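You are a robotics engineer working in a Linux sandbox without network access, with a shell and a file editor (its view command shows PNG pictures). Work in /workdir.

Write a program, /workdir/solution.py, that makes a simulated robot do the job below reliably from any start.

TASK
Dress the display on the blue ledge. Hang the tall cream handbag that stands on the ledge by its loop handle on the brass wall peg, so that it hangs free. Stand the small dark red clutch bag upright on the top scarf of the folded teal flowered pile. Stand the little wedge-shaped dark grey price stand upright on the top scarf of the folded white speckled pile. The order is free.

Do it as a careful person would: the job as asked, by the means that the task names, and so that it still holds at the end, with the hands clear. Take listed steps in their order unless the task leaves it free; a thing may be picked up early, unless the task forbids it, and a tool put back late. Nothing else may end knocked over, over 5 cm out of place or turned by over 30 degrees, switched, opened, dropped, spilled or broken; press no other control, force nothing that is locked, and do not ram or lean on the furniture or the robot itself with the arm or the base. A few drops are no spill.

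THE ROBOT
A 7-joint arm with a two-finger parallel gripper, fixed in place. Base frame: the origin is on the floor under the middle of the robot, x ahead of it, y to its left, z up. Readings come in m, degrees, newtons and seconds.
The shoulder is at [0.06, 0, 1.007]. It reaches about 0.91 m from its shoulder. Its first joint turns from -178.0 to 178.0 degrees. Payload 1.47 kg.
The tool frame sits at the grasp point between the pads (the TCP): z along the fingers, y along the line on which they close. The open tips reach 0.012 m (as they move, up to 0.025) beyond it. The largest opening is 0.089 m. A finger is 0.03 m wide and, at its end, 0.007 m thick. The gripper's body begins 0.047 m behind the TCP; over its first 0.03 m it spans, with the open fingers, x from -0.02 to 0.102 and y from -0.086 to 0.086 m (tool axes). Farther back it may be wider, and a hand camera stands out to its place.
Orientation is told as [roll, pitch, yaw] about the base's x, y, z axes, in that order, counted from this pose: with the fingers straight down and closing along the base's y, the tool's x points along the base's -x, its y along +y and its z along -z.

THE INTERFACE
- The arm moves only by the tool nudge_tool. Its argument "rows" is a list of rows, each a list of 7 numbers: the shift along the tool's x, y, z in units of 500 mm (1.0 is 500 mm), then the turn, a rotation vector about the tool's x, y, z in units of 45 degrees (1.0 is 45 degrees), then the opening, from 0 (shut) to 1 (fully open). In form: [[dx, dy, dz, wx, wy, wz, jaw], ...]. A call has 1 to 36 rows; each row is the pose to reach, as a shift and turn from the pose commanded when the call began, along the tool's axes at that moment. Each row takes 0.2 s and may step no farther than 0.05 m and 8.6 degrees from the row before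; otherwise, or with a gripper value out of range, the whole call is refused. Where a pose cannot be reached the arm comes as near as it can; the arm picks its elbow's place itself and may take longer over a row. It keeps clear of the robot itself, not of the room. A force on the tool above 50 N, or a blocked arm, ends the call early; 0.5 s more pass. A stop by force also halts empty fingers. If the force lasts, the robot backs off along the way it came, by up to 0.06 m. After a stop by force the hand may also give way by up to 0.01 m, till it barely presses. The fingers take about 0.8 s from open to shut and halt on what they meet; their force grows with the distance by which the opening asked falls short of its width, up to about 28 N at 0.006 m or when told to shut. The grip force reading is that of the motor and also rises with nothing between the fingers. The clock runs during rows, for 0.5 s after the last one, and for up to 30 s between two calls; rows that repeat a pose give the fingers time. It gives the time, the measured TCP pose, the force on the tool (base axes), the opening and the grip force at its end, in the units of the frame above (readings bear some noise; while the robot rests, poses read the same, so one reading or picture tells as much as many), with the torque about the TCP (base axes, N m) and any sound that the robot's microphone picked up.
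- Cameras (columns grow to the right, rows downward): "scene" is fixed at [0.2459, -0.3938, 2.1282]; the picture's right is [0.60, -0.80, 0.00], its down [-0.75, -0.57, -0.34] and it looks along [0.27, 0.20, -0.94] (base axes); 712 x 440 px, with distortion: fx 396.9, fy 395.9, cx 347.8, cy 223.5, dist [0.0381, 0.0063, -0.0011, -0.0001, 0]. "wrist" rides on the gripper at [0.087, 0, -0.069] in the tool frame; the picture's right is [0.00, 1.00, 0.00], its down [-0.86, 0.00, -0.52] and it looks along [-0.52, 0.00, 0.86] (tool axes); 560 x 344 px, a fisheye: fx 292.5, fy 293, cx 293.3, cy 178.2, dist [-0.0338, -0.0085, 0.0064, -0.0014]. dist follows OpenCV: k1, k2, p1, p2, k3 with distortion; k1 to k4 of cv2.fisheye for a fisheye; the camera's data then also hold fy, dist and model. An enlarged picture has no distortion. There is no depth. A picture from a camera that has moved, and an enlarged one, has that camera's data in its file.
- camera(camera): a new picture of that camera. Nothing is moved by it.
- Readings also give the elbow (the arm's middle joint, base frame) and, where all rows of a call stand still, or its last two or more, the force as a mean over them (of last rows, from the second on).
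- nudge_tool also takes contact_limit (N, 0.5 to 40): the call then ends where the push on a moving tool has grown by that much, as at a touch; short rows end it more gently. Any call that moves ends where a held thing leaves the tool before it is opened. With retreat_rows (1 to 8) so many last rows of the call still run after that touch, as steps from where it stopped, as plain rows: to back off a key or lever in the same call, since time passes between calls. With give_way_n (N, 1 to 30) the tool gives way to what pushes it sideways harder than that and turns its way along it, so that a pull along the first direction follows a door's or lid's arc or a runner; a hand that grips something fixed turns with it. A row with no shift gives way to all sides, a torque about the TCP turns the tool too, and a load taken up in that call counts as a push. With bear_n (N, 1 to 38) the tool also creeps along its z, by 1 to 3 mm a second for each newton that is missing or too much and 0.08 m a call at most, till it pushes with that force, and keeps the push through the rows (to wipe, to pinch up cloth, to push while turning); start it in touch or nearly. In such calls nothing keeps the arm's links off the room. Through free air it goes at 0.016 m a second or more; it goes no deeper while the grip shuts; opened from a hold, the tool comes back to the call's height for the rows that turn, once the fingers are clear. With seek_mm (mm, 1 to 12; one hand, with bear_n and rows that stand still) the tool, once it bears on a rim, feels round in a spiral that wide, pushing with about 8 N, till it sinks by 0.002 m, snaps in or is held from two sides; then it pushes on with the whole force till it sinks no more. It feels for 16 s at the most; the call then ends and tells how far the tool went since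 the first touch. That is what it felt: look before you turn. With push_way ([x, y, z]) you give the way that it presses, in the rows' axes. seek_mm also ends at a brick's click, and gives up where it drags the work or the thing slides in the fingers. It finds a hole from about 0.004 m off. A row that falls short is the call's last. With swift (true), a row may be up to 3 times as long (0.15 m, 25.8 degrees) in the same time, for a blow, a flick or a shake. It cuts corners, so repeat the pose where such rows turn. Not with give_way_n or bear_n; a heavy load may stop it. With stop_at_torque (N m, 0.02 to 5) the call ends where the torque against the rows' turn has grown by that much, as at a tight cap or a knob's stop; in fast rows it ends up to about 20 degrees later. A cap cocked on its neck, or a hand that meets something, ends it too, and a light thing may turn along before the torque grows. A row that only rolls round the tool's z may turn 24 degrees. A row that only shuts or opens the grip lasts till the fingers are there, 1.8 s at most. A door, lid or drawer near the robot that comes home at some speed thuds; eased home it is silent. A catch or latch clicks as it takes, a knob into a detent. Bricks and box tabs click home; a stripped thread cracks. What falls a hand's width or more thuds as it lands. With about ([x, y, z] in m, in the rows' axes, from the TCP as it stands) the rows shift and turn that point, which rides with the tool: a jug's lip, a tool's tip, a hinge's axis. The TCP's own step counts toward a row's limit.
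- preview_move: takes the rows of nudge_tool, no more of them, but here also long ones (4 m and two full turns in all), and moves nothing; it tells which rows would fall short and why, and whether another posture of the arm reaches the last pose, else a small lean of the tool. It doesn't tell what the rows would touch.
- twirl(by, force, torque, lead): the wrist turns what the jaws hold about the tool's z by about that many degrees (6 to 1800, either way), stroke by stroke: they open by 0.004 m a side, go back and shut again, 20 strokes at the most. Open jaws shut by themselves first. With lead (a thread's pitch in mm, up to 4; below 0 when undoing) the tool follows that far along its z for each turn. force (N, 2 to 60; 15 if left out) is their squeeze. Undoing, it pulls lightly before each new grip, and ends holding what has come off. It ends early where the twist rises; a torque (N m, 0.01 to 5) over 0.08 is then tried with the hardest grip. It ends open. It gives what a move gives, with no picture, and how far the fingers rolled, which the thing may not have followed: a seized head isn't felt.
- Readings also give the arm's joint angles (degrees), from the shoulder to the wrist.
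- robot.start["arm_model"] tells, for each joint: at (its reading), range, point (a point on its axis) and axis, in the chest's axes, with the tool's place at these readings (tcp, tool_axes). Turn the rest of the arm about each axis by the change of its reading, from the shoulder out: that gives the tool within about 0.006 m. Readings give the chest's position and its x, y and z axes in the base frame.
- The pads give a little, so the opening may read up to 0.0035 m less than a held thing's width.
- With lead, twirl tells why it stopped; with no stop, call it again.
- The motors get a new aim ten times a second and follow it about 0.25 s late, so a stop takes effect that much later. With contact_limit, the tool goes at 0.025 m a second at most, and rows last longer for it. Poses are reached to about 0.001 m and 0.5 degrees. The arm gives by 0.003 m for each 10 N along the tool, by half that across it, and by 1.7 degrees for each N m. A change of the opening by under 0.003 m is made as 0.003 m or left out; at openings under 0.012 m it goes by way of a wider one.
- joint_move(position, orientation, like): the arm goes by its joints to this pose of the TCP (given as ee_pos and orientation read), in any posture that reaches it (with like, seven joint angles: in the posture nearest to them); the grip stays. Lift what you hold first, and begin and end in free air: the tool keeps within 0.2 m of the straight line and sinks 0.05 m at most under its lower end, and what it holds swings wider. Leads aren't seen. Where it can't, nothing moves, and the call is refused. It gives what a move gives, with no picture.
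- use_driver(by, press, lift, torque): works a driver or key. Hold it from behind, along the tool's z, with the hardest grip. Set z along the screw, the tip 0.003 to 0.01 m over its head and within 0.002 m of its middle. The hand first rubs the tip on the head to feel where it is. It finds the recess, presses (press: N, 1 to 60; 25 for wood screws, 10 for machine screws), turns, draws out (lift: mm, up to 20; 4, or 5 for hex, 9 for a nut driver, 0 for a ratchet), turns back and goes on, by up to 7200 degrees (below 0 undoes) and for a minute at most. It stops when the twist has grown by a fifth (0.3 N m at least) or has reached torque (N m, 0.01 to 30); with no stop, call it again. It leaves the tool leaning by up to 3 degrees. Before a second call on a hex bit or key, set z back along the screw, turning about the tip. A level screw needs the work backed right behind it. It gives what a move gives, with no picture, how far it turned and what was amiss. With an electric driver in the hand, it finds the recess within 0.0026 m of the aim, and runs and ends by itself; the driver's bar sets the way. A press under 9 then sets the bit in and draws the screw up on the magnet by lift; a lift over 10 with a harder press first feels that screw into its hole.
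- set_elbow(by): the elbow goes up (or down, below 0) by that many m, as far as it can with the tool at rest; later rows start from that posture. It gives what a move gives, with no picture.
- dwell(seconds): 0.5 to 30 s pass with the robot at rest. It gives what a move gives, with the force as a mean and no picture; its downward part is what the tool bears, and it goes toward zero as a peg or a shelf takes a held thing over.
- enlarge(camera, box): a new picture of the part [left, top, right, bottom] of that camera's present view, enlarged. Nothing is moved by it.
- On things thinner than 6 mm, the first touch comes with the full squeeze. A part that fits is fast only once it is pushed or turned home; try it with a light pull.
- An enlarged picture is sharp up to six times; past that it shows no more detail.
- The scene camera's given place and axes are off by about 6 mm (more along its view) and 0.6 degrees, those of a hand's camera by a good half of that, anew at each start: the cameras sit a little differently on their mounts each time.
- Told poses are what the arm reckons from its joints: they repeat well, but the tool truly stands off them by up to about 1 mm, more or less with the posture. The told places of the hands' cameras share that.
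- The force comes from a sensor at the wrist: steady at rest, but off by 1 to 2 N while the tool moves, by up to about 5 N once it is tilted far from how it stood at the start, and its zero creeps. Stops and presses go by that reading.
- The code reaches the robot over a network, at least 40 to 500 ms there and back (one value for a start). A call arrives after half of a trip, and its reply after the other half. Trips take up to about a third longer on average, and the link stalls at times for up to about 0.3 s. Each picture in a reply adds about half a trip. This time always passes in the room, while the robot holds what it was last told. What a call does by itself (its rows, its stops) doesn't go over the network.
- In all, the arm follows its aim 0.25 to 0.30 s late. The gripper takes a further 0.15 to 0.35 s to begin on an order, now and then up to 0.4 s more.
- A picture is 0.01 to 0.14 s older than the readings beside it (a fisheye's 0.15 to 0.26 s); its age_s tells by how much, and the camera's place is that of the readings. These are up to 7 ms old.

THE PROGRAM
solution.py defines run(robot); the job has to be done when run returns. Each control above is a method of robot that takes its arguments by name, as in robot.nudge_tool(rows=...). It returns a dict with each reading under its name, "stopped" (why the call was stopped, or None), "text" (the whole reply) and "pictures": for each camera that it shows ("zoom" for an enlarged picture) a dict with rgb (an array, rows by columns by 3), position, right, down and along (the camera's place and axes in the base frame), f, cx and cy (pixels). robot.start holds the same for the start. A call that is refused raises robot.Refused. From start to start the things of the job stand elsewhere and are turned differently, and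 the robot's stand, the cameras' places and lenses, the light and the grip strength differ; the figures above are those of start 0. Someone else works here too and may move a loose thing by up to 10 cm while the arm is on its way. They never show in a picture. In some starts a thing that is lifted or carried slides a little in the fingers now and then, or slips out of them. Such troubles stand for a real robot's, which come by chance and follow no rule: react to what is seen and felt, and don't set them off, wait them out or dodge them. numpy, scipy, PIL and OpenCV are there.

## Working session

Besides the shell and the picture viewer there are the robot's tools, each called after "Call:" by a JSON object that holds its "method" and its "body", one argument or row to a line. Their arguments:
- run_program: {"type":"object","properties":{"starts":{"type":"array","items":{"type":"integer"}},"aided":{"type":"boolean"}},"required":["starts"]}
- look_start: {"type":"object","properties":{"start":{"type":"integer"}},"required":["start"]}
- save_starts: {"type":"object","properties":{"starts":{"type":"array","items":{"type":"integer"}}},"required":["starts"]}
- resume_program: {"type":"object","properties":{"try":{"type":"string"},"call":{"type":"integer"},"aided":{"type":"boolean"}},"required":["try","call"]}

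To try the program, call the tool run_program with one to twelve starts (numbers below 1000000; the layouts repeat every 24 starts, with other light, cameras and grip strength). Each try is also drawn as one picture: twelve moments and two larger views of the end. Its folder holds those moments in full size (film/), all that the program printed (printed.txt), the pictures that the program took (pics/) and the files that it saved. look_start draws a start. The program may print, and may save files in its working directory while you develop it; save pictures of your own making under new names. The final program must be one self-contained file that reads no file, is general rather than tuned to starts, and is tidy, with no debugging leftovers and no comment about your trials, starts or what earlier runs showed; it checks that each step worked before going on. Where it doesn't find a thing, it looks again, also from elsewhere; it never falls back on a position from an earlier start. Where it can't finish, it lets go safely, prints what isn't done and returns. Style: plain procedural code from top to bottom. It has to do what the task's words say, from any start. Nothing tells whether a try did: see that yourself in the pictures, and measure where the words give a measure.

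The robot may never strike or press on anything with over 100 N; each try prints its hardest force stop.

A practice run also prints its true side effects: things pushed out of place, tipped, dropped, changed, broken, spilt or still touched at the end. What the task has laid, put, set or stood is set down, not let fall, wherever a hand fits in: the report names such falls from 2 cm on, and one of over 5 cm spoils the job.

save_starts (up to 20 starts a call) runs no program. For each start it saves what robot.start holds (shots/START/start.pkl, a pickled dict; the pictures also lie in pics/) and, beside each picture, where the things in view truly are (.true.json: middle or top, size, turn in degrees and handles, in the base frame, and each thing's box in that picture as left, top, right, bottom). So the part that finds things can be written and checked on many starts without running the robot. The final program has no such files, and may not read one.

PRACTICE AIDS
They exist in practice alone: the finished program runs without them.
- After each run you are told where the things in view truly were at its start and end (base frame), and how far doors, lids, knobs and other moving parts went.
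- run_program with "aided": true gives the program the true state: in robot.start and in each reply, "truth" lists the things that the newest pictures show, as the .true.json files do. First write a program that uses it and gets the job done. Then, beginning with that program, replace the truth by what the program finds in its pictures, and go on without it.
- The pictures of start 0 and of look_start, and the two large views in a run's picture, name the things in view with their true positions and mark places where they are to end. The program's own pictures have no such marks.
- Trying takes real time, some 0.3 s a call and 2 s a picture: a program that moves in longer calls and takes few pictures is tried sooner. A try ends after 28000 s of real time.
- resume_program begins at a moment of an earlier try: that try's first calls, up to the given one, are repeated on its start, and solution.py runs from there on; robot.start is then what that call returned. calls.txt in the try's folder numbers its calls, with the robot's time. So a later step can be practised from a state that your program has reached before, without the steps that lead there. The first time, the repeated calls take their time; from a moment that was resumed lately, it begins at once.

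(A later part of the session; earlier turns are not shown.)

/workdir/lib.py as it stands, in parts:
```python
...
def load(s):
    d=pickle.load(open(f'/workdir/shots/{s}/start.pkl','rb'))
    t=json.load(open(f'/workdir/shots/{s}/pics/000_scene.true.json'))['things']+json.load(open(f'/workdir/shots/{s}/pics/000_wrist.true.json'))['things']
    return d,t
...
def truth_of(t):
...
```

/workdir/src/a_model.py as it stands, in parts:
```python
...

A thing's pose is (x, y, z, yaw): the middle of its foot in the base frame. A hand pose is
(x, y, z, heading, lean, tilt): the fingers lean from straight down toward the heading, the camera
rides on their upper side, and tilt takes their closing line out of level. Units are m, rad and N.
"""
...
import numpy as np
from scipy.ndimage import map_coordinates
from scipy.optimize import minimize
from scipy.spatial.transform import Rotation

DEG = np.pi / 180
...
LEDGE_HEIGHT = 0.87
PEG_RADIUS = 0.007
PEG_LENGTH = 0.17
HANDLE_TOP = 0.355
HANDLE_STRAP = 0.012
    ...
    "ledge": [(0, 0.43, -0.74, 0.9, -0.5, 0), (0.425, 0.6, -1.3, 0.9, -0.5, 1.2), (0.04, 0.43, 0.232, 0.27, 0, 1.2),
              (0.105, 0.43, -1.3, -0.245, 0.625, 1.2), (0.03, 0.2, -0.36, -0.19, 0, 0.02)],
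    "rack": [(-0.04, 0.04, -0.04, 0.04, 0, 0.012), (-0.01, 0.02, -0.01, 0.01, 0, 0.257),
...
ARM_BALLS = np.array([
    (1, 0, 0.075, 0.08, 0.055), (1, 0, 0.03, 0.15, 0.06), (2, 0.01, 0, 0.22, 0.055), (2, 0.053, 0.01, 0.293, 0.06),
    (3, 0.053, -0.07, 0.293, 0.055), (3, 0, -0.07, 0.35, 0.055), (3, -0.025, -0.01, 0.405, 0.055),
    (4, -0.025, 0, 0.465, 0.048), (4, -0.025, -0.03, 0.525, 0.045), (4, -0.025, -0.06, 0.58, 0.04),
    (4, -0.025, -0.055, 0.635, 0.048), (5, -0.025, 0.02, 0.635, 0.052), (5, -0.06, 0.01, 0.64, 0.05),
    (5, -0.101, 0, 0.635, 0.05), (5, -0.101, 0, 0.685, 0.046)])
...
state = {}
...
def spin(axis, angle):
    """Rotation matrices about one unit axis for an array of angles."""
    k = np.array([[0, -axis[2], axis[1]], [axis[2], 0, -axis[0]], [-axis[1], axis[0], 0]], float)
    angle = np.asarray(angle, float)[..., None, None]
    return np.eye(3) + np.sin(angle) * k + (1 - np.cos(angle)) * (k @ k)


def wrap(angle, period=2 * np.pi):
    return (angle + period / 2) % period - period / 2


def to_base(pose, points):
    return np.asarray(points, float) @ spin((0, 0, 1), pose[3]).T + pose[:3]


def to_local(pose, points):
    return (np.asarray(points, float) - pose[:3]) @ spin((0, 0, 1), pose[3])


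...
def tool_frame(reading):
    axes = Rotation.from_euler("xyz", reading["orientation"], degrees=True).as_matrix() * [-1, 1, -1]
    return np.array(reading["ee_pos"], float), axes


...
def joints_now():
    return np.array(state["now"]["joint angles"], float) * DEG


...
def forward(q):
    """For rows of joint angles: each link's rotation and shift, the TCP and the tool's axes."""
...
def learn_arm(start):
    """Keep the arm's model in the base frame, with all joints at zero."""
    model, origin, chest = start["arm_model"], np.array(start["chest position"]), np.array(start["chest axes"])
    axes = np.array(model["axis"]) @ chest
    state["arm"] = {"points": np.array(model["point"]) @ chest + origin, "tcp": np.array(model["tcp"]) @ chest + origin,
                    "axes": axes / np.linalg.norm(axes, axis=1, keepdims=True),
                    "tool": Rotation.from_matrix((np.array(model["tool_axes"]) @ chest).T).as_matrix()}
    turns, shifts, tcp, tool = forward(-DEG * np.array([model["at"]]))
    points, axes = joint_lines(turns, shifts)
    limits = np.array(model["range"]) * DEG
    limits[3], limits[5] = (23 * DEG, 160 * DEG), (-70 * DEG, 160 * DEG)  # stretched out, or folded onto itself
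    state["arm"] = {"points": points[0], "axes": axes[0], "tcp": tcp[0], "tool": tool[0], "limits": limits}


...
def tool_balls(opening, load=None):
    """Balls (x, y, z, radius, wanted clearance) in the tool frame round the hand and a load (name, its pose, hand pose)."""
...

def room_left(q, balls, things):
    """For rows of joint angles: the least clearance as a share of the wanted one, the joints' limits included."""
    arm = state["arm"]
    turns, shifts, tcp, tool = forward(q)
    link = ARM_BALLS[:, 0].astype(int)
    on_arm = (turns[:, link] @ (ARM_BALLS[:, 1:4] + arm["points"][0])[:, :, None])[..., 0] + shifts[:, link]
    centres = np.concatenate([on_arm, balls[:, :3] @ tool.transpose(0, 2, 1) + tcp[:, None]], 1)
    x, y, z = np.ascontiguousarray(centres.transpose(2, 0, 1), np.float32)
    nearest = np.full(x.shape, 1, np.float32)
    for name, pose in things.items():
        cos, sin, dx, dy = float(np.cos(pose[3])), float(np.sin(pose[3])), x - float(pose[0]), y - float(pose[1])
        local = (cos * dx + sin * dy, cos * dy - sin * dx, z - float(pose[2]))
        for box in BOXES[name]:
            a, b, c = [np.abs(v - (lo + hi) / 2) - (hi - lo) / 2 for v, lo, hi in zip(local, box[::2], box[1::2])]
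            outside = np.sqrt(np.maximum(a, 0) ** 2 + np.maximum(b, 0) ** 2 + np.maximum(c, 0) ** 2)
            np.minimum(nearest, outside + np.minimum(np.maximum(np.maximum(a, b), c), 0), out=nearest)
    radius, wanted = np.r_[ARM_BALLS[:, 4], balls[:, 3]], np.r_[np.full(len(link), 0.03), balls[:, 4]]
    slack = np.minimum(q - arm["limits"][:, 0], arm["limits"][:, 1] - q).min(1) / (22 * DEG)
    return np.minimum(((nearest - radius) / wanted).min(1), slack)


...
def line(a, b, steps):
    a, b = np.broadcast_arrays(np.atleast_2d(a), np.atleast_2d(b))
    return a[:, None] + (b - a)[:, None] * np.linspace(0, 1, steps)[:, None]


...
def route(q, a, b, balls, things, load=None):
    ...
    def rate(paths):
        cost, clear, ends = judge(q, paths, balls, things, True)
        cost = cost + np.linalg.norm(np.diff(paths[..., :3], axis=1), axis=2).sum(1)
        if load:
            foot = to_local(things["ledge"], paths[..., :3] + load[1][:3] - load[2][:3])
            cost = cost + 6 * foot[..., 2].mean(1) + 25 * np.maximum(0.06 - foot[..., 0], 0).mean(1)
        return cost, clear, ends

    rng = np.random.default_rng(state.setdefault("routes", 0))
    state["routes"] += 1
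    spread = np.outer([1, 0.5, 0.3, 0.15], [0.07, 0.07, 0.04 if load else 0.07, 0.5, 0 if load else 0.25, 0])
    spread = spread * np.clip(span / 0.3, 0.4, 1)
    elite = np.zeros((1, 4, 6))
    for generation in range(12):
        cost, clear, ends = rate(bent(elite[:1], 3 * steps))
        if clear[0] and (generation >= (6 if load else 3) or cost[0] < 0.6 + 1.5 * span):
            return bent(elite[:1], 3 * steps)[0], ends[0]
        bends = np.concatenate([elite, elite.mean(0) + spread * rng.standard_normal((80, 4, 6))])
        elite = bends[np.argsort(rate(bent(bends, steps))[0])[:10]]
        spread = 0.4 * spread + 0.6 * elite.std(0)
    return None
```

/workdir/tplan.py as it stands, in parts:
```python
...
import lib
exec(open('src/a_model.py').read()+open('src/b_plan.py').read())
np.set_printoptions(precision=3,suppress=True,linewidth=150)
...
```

```bash
cd /workdir && python3 - <<'E'
s=open('src/a_model.py').read()
s=s.replace('''A thing's pose is (x, y, z, yaw): the middle of its foot in the base frame. A hand pose is
(x, y, z, heading, lean, tilt): the fingers lean from straight down toward the heading, the camera
rides on their upper side, and tilt takes their closing line out of level. Units are m, rad and N.''','''A thing's pose is (x, y, z, yaw, pitch, roll), for the middle of its foot in the base frame. A hand pose
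is (x, y, z, heading, lean, tilt): the fingers lean from straight down toward the heading, the camera
rides on their upper side, and tilt takes their closing line out of level. Units are m, rad and N.''')
s=s.replace('''def to_base(pose, points):
    return np.asarray(points, float) @ spin((0, 0, 1), pose[3]).T + pose[:3]


def to_local(pose, points):
    return (np.asarray(points, float) - pose[:3]) @ spin((0, 0, 1), pose[3])
''','''def unit(vectors):
    return vectors / (np.linalg.norm(vectors, axis=-1, keepdims=True) + 1e-12)


def thing_axes(pose):
    pose = np.asarray(pose)
    return spin((0, 0, 1), pose[..., 3]) @ spin((0, 1, 0), pose[..., 4]) @ spin((1, 0, 0), pose[..., 5])


def to_base(pose, points):
    return np.asarray(points, float) @ thing_axes(pose).T + pose[:3]


def to_local(pose, points):
    return (np.asarray(points, float) - pose[:3]) @ thing_axes(pose)
''')
s=s.replace('''    x, y, z = np.ascontiguousarray(centres.transpose(2, 0, 1), np.float32)
    nearest = np.full(x.shape, 1, np.float32)
    for name, pose in things.items():
        cos, sin, dx, dy = float(np.cos(pose[3])), float(np.sin(pose[3])), x - float(pose[0]), y - float(pose[1])
        local = (cos * dx + sin * dy, cos * dy - sin * dx, z - float(pose[2]))
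''','''    points = np.ascontiguousarray(centres.reshape(-1, 3).T, np.float32)
    nearest = np.ones(points.shape[1], np.float32)
    for name, pose in things.items():
        local = np.float32(thing_axes(pose).T) @ (points - np.float32(pose[:3, None]))
''')
s=s.replace("((nearest - radius) / wanted)","((nearest.reshape(len(q), -1) - radius) / wanted)")
s=s.replace('''(0.105, 0.43, -1.3, -0.245, 0.625, 1.2), (0.03, 0.2, -0.36, -0.19, 0, 0.02)],''','''(0.105, 0.43, -1.3, -0.245, 0.625, 1.2)],
    "dark scarf": [(-0.078, 0.078, -0.078, 0.078, 0, 0.014)],''')
s=s.replace("from scipy.optimize import minimize\n","").replace("from scipy.ndimage import map_coordinates\n","")
open('src/a_model.py','w').write(s)
E
cat > src/d_see.py <<'E'

# ---------------------------------------------------------------- seeing

def surface(rings):
    """The edges of the closed surface through rings of points: middle, vector and the normals of the two faces."""
    rings = np.array(rings, float)
    rings = np.concatenate([rings[:1] * 0 + rings[0].mean(0), rings, rings[:1] * 0 + rings[-1].mean(0)])
    beside = np.roll(rings, -1, 1)
    normals = unit(np.cross(beside[1:] - rings[:-1], rings[1:] - beside[:-1]))
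    edges = np.concatenate([np.stack(group, 2).reshape(-1, 4, 3) for group in (
        (rings[1:-1], beside[1:-1], normals[:-1], normals[1:]),
        (rings[1:-2], rings[2:-1], normals[1:-1], np.roll(normals[1:-1], 1, 1)))])
    longest = np.ptp(rings.reshape(-1, 3), axis=0).max() / 9
    pieces = []
    for a, b, first, second in edges:
        count = int(np.ceil(np.linalg.norm(b - a) / longest))
        pieces += [(a + (b - a) * (k + 0.5) / count, (b - a) / count, first, second) for k in range(count)]
    return np.array(pieces)


def stack(levels):
    """Level rings with cut corners, from rows of (z, half length, half width, corner cut)."""
    return [[(sx * (a - cx * cut), sy * (b - cy * cut), z) for sx, sy, cx, cy in (
        (1, 1, 0, 1), (1, 1, 1, 0), (-1, 1, 1, 0), (-1, 1, 0, 1), (-1, -1, 0, 1), (-1, -1, 1, 0), (1, -1, 1, 0), (1, -1, 0, 1))]
        for z, a, b, cut in levels]


def slab(a, b, height):
    return [[(a, b, z), (-a, b, z), (-a, -b, z), (a, -b, z)] for z in (0, height)]


def rod(start, end, radius):
    start, end = np.array(start, float), np.array(end, float)
    side = unit(np.cross(end - start, (0.3, 1, 0.2)))
    ring = spin(unit(end - start), np.arange(10) * np.pi / 5) @ side * radius
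    return [start + ring, end + ring]


def strap():
    """Cross sections along the handbag's handle, which is half an ellipse."""
    rings = []
    for angle in np.linspace(0, np.pi, 11):
        cos, sin = np.cos(angle), np.sin(angle)
        middle = np.array([0.0312 * cos, 0, 0.272 + (HANDLE_TOP - HANDLE_STRAP / 2 - 0.272) * sin])
        out = unit(np.array([cos / 0.0312, 0, sin / 0.077])) * HANDLE_STRAP / 2
        rings.append([middle + a * out + (0, b, 0) for a, b in ((1, 0.002), (-1, 0.002), (-1, -0.002), (1, -0.002))])
    return rings


def finger(side):
    """Cross sections along an open finger, in the tool frame."""
    sections = [(-0.02, 0.015, 0.0595), (-0.002, 0.015, 0.0585), (0.0, 0.015, 0.052), (0.009, 0.015, 0.052), (0.012, 0.0125, 0.052)]
    return [[(x, side * y, z) for x, y in ((a, b), (-a, b), (-a, 0.0445), (a, 0.0445))[::side]] for z, a, b in sections]


PARTS = {
    "handbag": [stack([(0, 0.091, 0.034, 0.012), (0.04, 0.096, 0.038, 0.014), (0.12, 0.093, 0.035, 0.013),
                       (0.2, 0.081, 0.025, 0.01), (0.269, 0.06, 0.012, 0.005)]), strap()],
    "clutch": [stack([(0, 0.084, 0.031, 0.01), (0.02, 0.086, 0.033, 0.01), (0.06, 0.077, 0.026, 0.009), (0.1, 0.054, 0.01, 0.004)])],
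    "stand": [[[(x, 0.0297, 0), (x, 0, 0.032), (x, -0.0297, 0)] for x in (-0.033, 0.033)]],
    "teal": [slab(0.086, 0.066, 0.04)],
    "white": [slab(0.065, 0.055, 0.02)],
    "dark scarf": [slab(0.075, 0.075, 0.008)],
    "rack": [rod((0, 0, 0), (0, 0, 0.008), 0.036), rod((0, 0, 0.008), (0, 0, 0.25), 0.005)],
    "peg": [rod((0, 0, 0), (PEG_LENGTH, 0, 0), PEG_RADIUS)],
    "fingers": [finger(1), finger(-1)],
}
OUTLINE = {name: np.concatenate([surface(part) for part in parts]) for name, parts in PARTS.items()}
CORE = {name: OUTLINE[name][::len(OUTLINE[name]) // 24, 0] * 0.65 + 0.35 * np.mean(parts[0], (0, 1))
        for name, parts in PARTS.items()}


def project(view, points):
    """Column and row of base points in a picture."""
    x, y, z = np.moveaxis((points - view["position"]) @ view["axes"].T, -1, 0)
    k = view.get("dist", np.zeros(5))
    if view.get("model") == "fisheye":
        radius = np.hypot(x, y) + 1e-9
        angle = np.arctan2(radius, z)
        square = np.minimum(angle, 1.3) ** 2
        scale = angle / radius * (1 + square * (k[0] + square * (k[1] + square * (k[2] + square * k[3]))))
    else:
        z = np.maximum(z, 1e-3)
        square = np.minimum((x * x + y * y) / (z * z), 2)
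        scale = (1 + square * (k[0] + square * (k[1] + square * k[4]))) / z
    return x * scale * view["f"] + view["cx"], y * scale * view.get("fy", view["f"]) + view["cy"]


def sample(view, image, points):
    """The values of an image at base points; zero outside it."""
    shape = points.shape[:-1]
    count = int(np.prod(shape))
    columns, rows = [np.resize(np.float32(v).ravel(), (count // 1000 + 1, 1000)) for v in project(view, points)]
    values = cv2.remap(image, columns, rows, cv2.INTER_LINEAR)
    return values.reshape(-1, *image.shape[2:])[:count].reshape(*shape, *image.shape[2:])


def above(values, level, softness):
    return 0.5 + 0.5 * np.tanh((values - level) / softness)


def colour_maps(rgb):
    """For each thing: how much each pixel looks like it, and a map that steps up by about 1 across its outline.

    Colours count against the furniture's blue in the same picture, which takes out the light and the cast."""
    log = np.log(cv2.GaussianBlur(np.float32(rgb), (0, 0), 0.7) + 10)
    colour = np.dstack([log[..., 0] - log[..., 2], log[..., 1] - (log[..., 0] + log[..., 2]) / 2, log.mean(2)])
    blue = colour[::3, ::3].reshape(-1, 3)
    blue = blue[blue[:, 2] > 3.6]
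    blue = blue[blue[:, 0] < np.median(blue[:, 0])]
    warm, green, light = np.moveaxis(colour - np.float32([*np.median(blue[:, :2], 0), np.percentile(blue[:, 2], 80)]), 2, 0)
    plain = above(0.13, np.abs(green - 0.04), 0.04)
    other = np.maximum(above(warm, 0.3, 0.1), above(np.abs(green), 0.11, 0.04))
    cream = above(warm, 0.33, 0.1) * above(0.9, warm, 0.1) * plain * above(light, -1.0, 0.2)
    red = above(0.3 * warm - green, 0.22, 0.1) * above(-0.05, green, 0.05) * above(0, light, 0.2)
    brass = above(warm, 0.45, 0.15) * above(green, 0.04, 0.05)
    grey = above(warm, 0.1, 0.07) * above(0.7, warm, 0.1) * plain * above(-0.15, light, 0.2) * above(light, -1.45, 0.15)
    white = above(warm, 0.22, 0.08) * plain * above(light, 0.05, 0.15)
    dark = above(-0.95, light, 0.2)
    maps = {"handbag": (cream, cream), "clutch": (red, red), "peg": (brass, brass), "rack": (brass, brass),
            "stand": (grey, (warm - light) * 2 - 4 * (1 - plain)), "teal": (above(green, 0.12, 0.04), other),
            "white": (white, white), "dark scarf": (grey, np.maximum(grey, other)), "fingers": (dark, -1.5 * light),
            "ledge": (1 - other, 3 * light - 3 * warm)}
    return {name: np.dstack(pair).astype(np.float32) for name, pair in maps.items()}


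def make_view(picture, reading):
    """A picture with its colour maps, and with what the robot itself hides marked as unseen."""
    view = dict(picture, axes=np.array([picture["right"], picture["down"], picture["along"]], float))
    view["position"] = np.array(picture["position"], float)
    view["tool"] = tool_frame(reading)
    view["on hand"] = np.linalg.norm(view["position"] - view["tool"][0]) < 0.15
    if view["on hand"]:
        view["position"] += view["tool"][1] @ state["camera shift"]
    view["maps"] = colour_maps(picture["rgb"])
    seen = np.uint8(cv2.blur(picture["rgb"].max(2), (9, 9)) > 9)
    seen[:2], seen[-2:], seen[:, :2], seen[:, -2:] = 0, 0, 0, 0
    balls = tool_balls(reading["opening"])
    centres = ball_centres(np.array([reading["joint angles"]]) * DEG, balls)[0]
    for centre, radius in zip(centres, np.r_[ARM_BALLS[:, 4], balls[:, 3]] + (0.005 if view["on hand"] else 0.015)):
        way = centre - view["position"]
        if way @ view["axes"][2] > radius:
            rim = centre + spin(unit(way), np.arange(12) * np.pi / 6) @ unit(np.cross(way, view["axes"][0])) * radius
            cv2.fillConvexPoly(seen, np.int32(np.clip(project(view, rim), -3000, 3000)).T.copy(), 0)
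    view["seen"] = np.float32(seen)
    return view


def match(name, poses, view, gap):
    """For poses of a thing: how well its outline and colour fit a picture (up to 1), and the share of it in sight.

    The picture is read at the given distance to either side of the outline."""
    middle, vector, first, second = OUTLINE[name].transpose(1, 0, 2)
    axes, image = thing_axes(poses), view["maps"][name]
    eye = ((view["position"] - poses[:, :3])[:, None] @ axes)[:, 0]
    facing = [eye @ normal.T > (middle * normal).sum(1) for normal in (first, second)]
    which, edge = np.nonzero(facing[0] != facing[1])
    sight = middle[edge] - eye[which]
    distance = np.linalg.norm(sight, axis=1)
    out = np.cross(vector[edge], sight)
    weight = np.linalg.norm(out, axis=1) / distance ** 2
    out = unit(out) * (np.sign((out * (first + second)[edge]).sum(1)) * np.maximum(gap, 1.2 * distance / view["f"]))[:, None]
    points = np.einsum("nij,knj->kni", axes[which], np.stack([middle[edge] - out, middle[edge] + out])) + poses[which, :3]
    inner, outer = sample(view, image, points)
    seen = weight * (sample(view, view["seen"], points).min(0) if name != "fingers" else 1)
    step = np.tanh(1.5 * (inner[:, 1] - outer[:, 1])) * (0.4 + 0.6 * inner[:, 0])
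    total, shown, fit = [np.bincount(which, values, len(poses)) for values in (weight, seen, seen * step)]
    core = CORE[name] @ axes.transpose(0, 2, 1) + poses[:, None, :3]
    visible = sample(view, view["seen"], core) + 1e-3
    colour = (sample(view, image, core)[..., 0] * visible).sum(1) / visible.sum(1)
    return fit / (shown + 1e-9) * (0.4 + 0.6 * colour), shown / (total + 1e-9)


def match_all(name, poses, views, gap):
    fits, shares = np.transpose([match(name, poses, view, gap) for view in views], (1, 0, 2))
    return (fits * shares).sum(0) / (shares.sum(0) + 0.25)


def climb(score, start, spread, generations=10):
    """The best parameters near a start, by drawing trials and narrowing in on the best ones."""
    elite = np.array([start], float)
    spread = np.array(spread, float)
    for _ in range(generations):
        trials = np.vstack([elite[:1], elite.mean(0) + spread * state["dice"].standard_normal((48, len(spread)))])
        scores = score(trials)
        elite = trials[np.argsort(-scores)[:8]]
        spread = 0.4 * spread + 0.65 * elite.std(0)
    return elite[0], scores.max()


def refine(name, pose, views, free, gaps=(0.006, 0.003, 0.001)):
    """Fit a thing's pose to pictures, coarse to fine. free gives each parameter's play per metre of the gap."""
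    for gap in gaps:
        pose, score = climb(lambda poses: match_all(name, poses, views, gap), pose, np.multiply(free, 1.3 * gap), 7)
    return pose, score


def calibrate_camera(views):
    """The wrist camera sits a little off its told place: the open fingers in its pictures show by how much."""
    views = [dict(view, position=(view["position"] - view["tool"][0]) @ view["tool"][1], axes=view["axes"] @ view["tool"][1])
             for view in views]
    return refine("fingers", np.zeros(6), views, (1, 1, 1, 0, 0, 0), (0.003, 0.0012, 0.0005))


def ledge_lines():
    """Rows of a point on one of the ledge's borders, the way into its top, and whether the top ends there in the open."""
    lines = [((0, y, 0), (1, 0, 0), 1) for y in np.linspace(-0.72, 0.2, 32)]
    lines += [((x, -0.738, 0), (0, 1, 0), 1) for x in np.linspace(0.02, 0.4, 20)]
    lines += [((0.423, y, 0), (-1, 0, 0), 0) for y in np.linspace(-0.7, 0.2, 16)]
    lines += [((x, 0.235, 0), (0, -1, 0), 0) for x in np.linspace(0.08, 0.4, 12)]
    return [np.array(column, float) for column in zip(*lines)]


def match_ledge(poses, views, gap):
    """How well poses of the ledge fit: its top is blue, and lighter than what lies beyond its borders."""
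    points, inward, _ = ledge_lines()
    top = np.stack(np.meshgrid((0.27, 0.38), np.linspace(-0.7, 0.2, 8), 0), -1).reshape(-1, 3)
    local = np.vstack([points + gap * inward, points - gap * inward, top])
    places = local @ thing_axes(poses).transpose(0, 2, 1) + poses[:, None, :3]
    score = 0
    for view in views:
        values, seen = sample(view, view["maps"]["ledge"], places), sample(view, view["seen"], places)
        inner, outer, rest = np.split(values, [len(points), 2 * len(points)], 1)
        both = np.minimum(*np.split(seen[:, :2 * len(points)], 2, 1))
        score += (np.tanh(np.abs(inner[..., 1] - outer[..., 1]) * 1.5) * inner[..., 0] * both).mean(1) + 0.3 * rest[..., 0].mean(1)
    return score / len(views)


def find_ledge(views, near=None):
    """The ledge's pose, searched for all round the front of the robot or near an earlier fit."""
    starts = [near]
    if near is None:
        yaw, ahead, aside = np.stack(np.meshgrid(np.arange(-100, 101, 4) * DEG, np.arange(0.28, 0.62, 0.025),
                                                 np.arange(-0.25, 0.45, 0.04)), 0).reshape(3, -1)
        poses = np.zeros((len(yaw), 6))
        poses[:, 0], poses[:, 1] = ahead * np.cos(yaw) - aside * np.sin(yaw), ahead * np.sin(yaw) + aside * np.cos(yaw)
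        poses[:, 2], poses[:, 3] = LEDGE_HEIGHT, yaw
        scores = np.concatenate([match_ledge(part, views, 0.025) for part in np.array_split(poses, 10)])
        starts = distinct(poses, scores, 8, 0.06)
    fits = []
    for pose in starts:
        for gap in (0.016, 0.008):
            pose, score = climb(lambda poses: match_ledge(poses, views, gap), pose, np.array([1, 1.5, 0, 2, 0, 0]) * gap, 7)
        fits.append((pose, score))
    return max(fits, key=lambda fit: fit[1])


def distinct(poses, scores, count, apart):
    """The best poses that differ from each other."""
    poses, best = poses[np.argsort(-scores)], []
    while len(poses) and len(best) < count:
        best.append(poses[0])
        offset = poses - poses[0]
        poses = poses[np.maximum(np.linalg.norm(offset[:, :3], axis=1), 0.05 * np.abs(offset[:, 3:]).max(1)) > apart]
    return best


def search(name, views, places, turns, free):
    """The best fit of a thing among places (rows of x, y, z) and turns (rows of yaw, pitch, roll)."""
    probes = places[:, None] + np.mean(PARTS[name][0], (0, 1)) * [0, 0, 1] + 0.006 * np.r_[np.eye(3), -np.eye(3)]
    seen = [sample(view, view["seen"], probes) for view in views]
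    colour = sum(s * sample(view, view["maps"][name], probes)[..., 0] for s, view in zip(seen, views)) / (sum(seen) + 0.3)
    places = places[np.argsort(-colour.mean(1))[:260]]
    poses = np.c_[np.repeat(places, len(turns), 0), np.tile(turns, (len(places), 1))]
    scores = np.concatenate([match_all(name, part, views, 0.009) for part in np.array_split(poses, len(poses) // 500 + 1)])
    fits = [refine(name, pose, views, free, (0.006, 0.003)) for pose in distinct(poses, scores, 5, 0.02)]
    return refine(name, max(fits, key=lambda fit: fit[1])[0], views, free, (0.002, 0.001))

E
python3 - <<'E'
s=open('/workdir/src/a_model.py').read()
s=s.replace('''def room_left(q, balls, things):
    """For rows of joint angles: the least clearance as a share of the wanted one, the joints' limits included."""
    arm = state["arm"]
    turns, shifts, tcp, tool = forward(q)
    link = ARM_BALLS[:, 0].astype(int)
    on_arm = (turns[:, link] @ (ARM_BALLS[:, 1:4] + arm["points"][0])[:, :, None])[..., 0] + shifts[:, link]
    centres = np.concatenate([on_arm, balls[:, :3] @ tool.transpose(0, 2, 1) + tcp[:, None]], 1)
    points = np.ascontiguousarray(centres.reshape(-1, 3).T, np.float32)
''','''def ball_centres(q, balls):
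    """For rows of joint angles: where the arm's balls and the tool's balls are."""
    turns, shifts, tcp, tool = forward(q)
    link = ARM_BALLS[:, 0].astype(int)
    on_arm = (turns[:, link] @ (ARM_BALLS[:, 1:4] + state["arm"]["points"][0])[:, :, None])[..., 0] + shifts[:, link]
    return np.concatenate([on_arm, balls[:, :3] @ tool.transpose(0, 2, 1) + tcp[:, None]], 1)


def room_left(q, balls, things):
    """For rows of joint angles: the least clearance as a share of the wanted one, the joints' limits included."""
    arm = state["arm"]
    points = np.ascontiguousarray(ball_centres(q, balls).reshape(-1, 3).T, np.float32)
''').replace("np.full(len(link), 0.03)","np.full(len(ARM_BALLS), 0.03)")
s=s.replace('''    rng = np.random.default_rng(state.setdefault("routes", 0))
    state["routes"] += 1
''','').replace("rng.standard_normal",'state["dice"].standard_normal')
open('/workdir/src/a_model.py','w').write(s)
E
cat > tsee.py <<'E'
import sys,time,pickle
import lib
exec(open('src/a_model.py').read()+open('src/d_see.py').read())
np.set_printoptions(precision=1,suppress=True,linewidth=170)
def setup(s):
    d,t=lib.load(s); T={k:np.r_[v,0,0] for k,v in lib.truth_of(t).items()}; state.clear(); learn_arm(d); state['now']=d
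    state['dice']=np.random.default_rng(0); state['camera shift']=np.zeros(3)
    L=T['ledge']; T['peg']=np.r_[to_base(L,[0.255,0,0.408]),L[3:]]; T['rack']=np.r_[to_base(L,[0.26,-0.44,0]),L[3:]]
    T['dark scarf']=np.r_[to_base(L,[0.115,-0.275,0]),L[3:]]
    return d,T
def draw(im,view,name,pose,col=(0,255,0),k=1):
    mid,vec,a,b=OUTLINE[name].transpose(1,0,2); eye=to_local(pose,view['position'])
    m=(((eye-mid)*a).sum(1)>0)!=(((eye-mid)*b).sum(1)>0)
    for p,q in zip(mid[m]-vec[m]/2,mid[m]+vec[m]/2):
        u=(np.transpose(project(view,to_base(pose,[p,q])))+0.5)*k-0.5
        if np.abs(u).max()<5000: cv2.line(im,tuple(np.int32(u[0]*16)),tuple(np.int32(u[1]*16)),col,1,cv2.LINE_AA,4)
def err(p,t,L,per=np.pi): return np.r_[(p[:3]-t[:3])@thing_axes(L)*1000,wrap(p[3]-t[3],per)/DEG]
if __name__=='__main__':
  for s in map(int,sys.argv[1:]):
    d,T=setup(s); t0=time.time()
    V=[make_view(d['pictures'][c],d) for c in ('scene','wrist')]
    f,fs=calibrate_camera(V[1:]); state['camera shift']=-f[:3]; V[1]=make_view(d['pictures']['wrist'],d)
    L,sc=find_ledge(V)
    print(s,'fing',f[:3]*1000,'%.2f'%fs,'ledge',err(L,T['ledge'],T['ledge'],2*np.pi),'%.2f %.1fs'%(sc,time.time()-t0),flush=True)
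E
export OMP_NUM_THREADS=1 OPENBLAS_NUM_THREADS=1; (python3 tsee.py $(seq 0 19) > v/p1.txt 2>&1 &  python3 tsee.py $(seq 20 39) > v/p2.txt 2>&1; wait); cat v/p1.txt v/p2.txt
```

```text
0 fing [-8.7 -1.7  0.9] 0.10 ledge [-6.8 -4.5  0.   0.1] 0.86 0.6s
1 fing [-4.6  3.8 -3.8] 0.09 ledge [-13.9   3.1   0.    0.8] 0.83 0.5s
2 fing [-1.4 -3.4 -0.8] 0.11 ledge [-10.4  -0.8   0.    0.5] 0.77 0.5s
3 fing [ 1.8 -1.8 -4. ] 0.10 ledge [ -1.7 -16.3   0.    0.5] 0.78 0.5s
4 fing [ 5.6 -3.9 -4.8] 0.12 ledge [-8.7  9.6  0.  -0.2] 0.88 0.5s
5 fing [1.5 1.8 2.6] 0.12 ledge [-7.4 -7.4  0.   0.3] 0.85 0.5s
6 fing [ 5.5  3.7 -7.3] 0.15 ledge [-0.2 -6.6  0.  -0.2] 0.79 0.5s
7 fing [-3.5  1.9 -4.7] 0.10 ledge [-12.4   1.5   0.    0.1] 0.81 0.5s
8 fing [-1.2 -2.9 -0.2] 0.12 ledge [-4.5  8.8  0.  -0.3] 0.83 0.5s
9 fing [10.3  3.  -8.8] 0.17 ledge [-16.2  -0.6   0.   -0. ] 0.73 0.5s
10 fing [-7.7 -0.  -2.2] 0.09 ledge [-11.4  -6.9   0.   -0. ] 0.83 0.5s
11 fing [ 0.5 -1.5 -5.1] 0.11 ledge [-14.8  -2.5   0.    0.4] 0.93 0.5s
12 fing [ 3.5  1.2 -6.7] 0.15 ledge [ 3.2  2.5  0.  -0.4] 0.74 0.5s
13 fing [-1.9  0.4 -4.3] 0.15 ledge [ -5.  -10.5   0.    0.3] 0.92 0.5s
14 fing [ 2.  -0.8 -3.3] 0.12 ledge [ -3.7 -17.3   0.   -0.5] 0.91 0.5s
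15 fing [ 4.4 -1.3 -7.2] 0.08 ledge [ -4.  -11.6   0.   -1.4] 0.80 0.5s
16 fing [ 6.8  2.7 -7. ] 0.11 ledge [-8.5 -3.2  0.   0.7] 0.74 0.5s
17 fing [  4.    1.1 -10.6] 0.12 ledge [ 0.2 -5.6  0.  -0.6] 0.83 0.5s
18 fing [ 1.3  1.3 -2.1] 0.12 ledge [-12.6  31.7   0.   -0.3] 0.75 0.5s
19 fing [-2.4  7.9 -2.4] 0.09 ledge [-27.1   5.5   0.    0.3] 0.84 0.5s
20 fing [-7.4  3.3  2.3] 0.07 ledge [ 1.7  6.3  0.  -0.2] 0.80 0.6s
21 fing [ 0.9 -0.5 -3.4] 0.11 ledge [ -9.5 -16.9   0.    0.6] 0.71 0.5s
22 fing [-2.6  1.  -5. ] 0.09 ledge [-13.3   8.1   0.   -0.1] 0.86 0.5s
23 fing [ 2.7 -0.5 -4.2] 0.12 ledge [ 1.8 -7.2  0.  -0.1] 0.88 0.5s
24 fing [-1.4  0.5 -4.4] 0.12 ledge [-7.6 -1.9  0.  -0. ] 0.81 0.5s
25 fing [ 5.1  0.5 -9.5] 0.13 ledge [-2.7 -6.7  0.  -0.2] 0.84 0.5s
26 fing [-5.2 -2.7  2.2] 0.12 ledge [ -9.7 -11.2   0.    1. ] 0.71 0.5s
27 fing [-6.8  2.6 -2.9] 0.10 ledge [-16.7  -6.5   0.    0.4] 0.87 0.5s
28 fing [-5.6 -1.  -3.8] 0.09 ledge [ 0.7 10.2  0.  -0.1] 0.79 0.5s
29 fing [-6.7 -1.7  3.3] 0.10 ledge [-13.  -10.6   0.    0.5] 0.72 0.5s
30 fing [-2.2 -0.8  0.5] 0.13 ledge [ -0.5 -13.9   0.    0.1] 0.82 0.5s
31 fing [ 1.  -2.2  2.2] 0.12 ledge [-12.    1.    0.    0.4] 0.83 0.5s
32 fing [ 0.8 -0.2 -2.4] 0.11 ledge [-15.6  -5.3   0.    0.3] 0.75 0.5s
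33 fing [ 6.2 -0.5 -2.4] 0.13 ledge [-11.3  -3.2   0.   -0.6] 0.83 0.5s
34 fing [ 2.7  0.8 -0.2] 0.15 ledge [-16.1   1.7   0.   -0. ] 0.77 0.5s
35 fing [-0.   2.4 -2.1] 0.13 ledge [-0.7  2.   0.   0.2] 0.81 0.5s
36 fing [-9.8 -4.1  1.5] 0.11 ledge [-16.7   1.2   0.    0.2] 0.86 0.5s
37 fing [ 0.8  1.1 -6.8] 0.16 ledge [-8.  -2.   0.   0.2] 0.84 0.5s
38 fing [-2.8 -0.6 -0.5] 0.12 ledge [-6.5 -9.1  0.  -0.5] 0.71 0.5s
39 fing [-1.3  2.7 -6.1] 0.12 ledge [-7.9 -4.5  0.   0.8] 0.91 0.5s
```

```bash
cd /workdir && cat > tf.py <<'E'
from tsee import *
rows=[]
for s in (0,9,19,36):
    d,T=setup(s); v=make_view(d['pictures']['wrist'],d)
    f,fs=calibrate_camera([v]); print(f[:3]*1000,fs)
    vv=dict(v,position=(v['position']-v['tool'][0])@v['tool'][1],axes=v['axes']@v['tool'][1])
    im=cv2.resize(np.uint8(255*(v['rgb'][:,:,::-1]/255.)**0.55),None,fx=3,fy=3,interpolation=cv2.INTER_CUBIC)
    draw(im,vv,'fingers',f,k=3)
    rows.append(np.hstack([im[620:,330:650],im[620:,1120:1440]]))
cv2.imwrite('v/a.png',np.vstack([np.hstack(rows[:2]),np.hstack(rows[2:])]))
E
python3 tf.py
```

```text
[-8.7 -1.7  0.9] 0.09703751665355496
[10.3  3.  -8.8] 0.1671145955201925
[-2.4  7.9 -2.4] 0.08557069940467088
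[-9.8 -4.1  1.5] 0.11086461632978517
```

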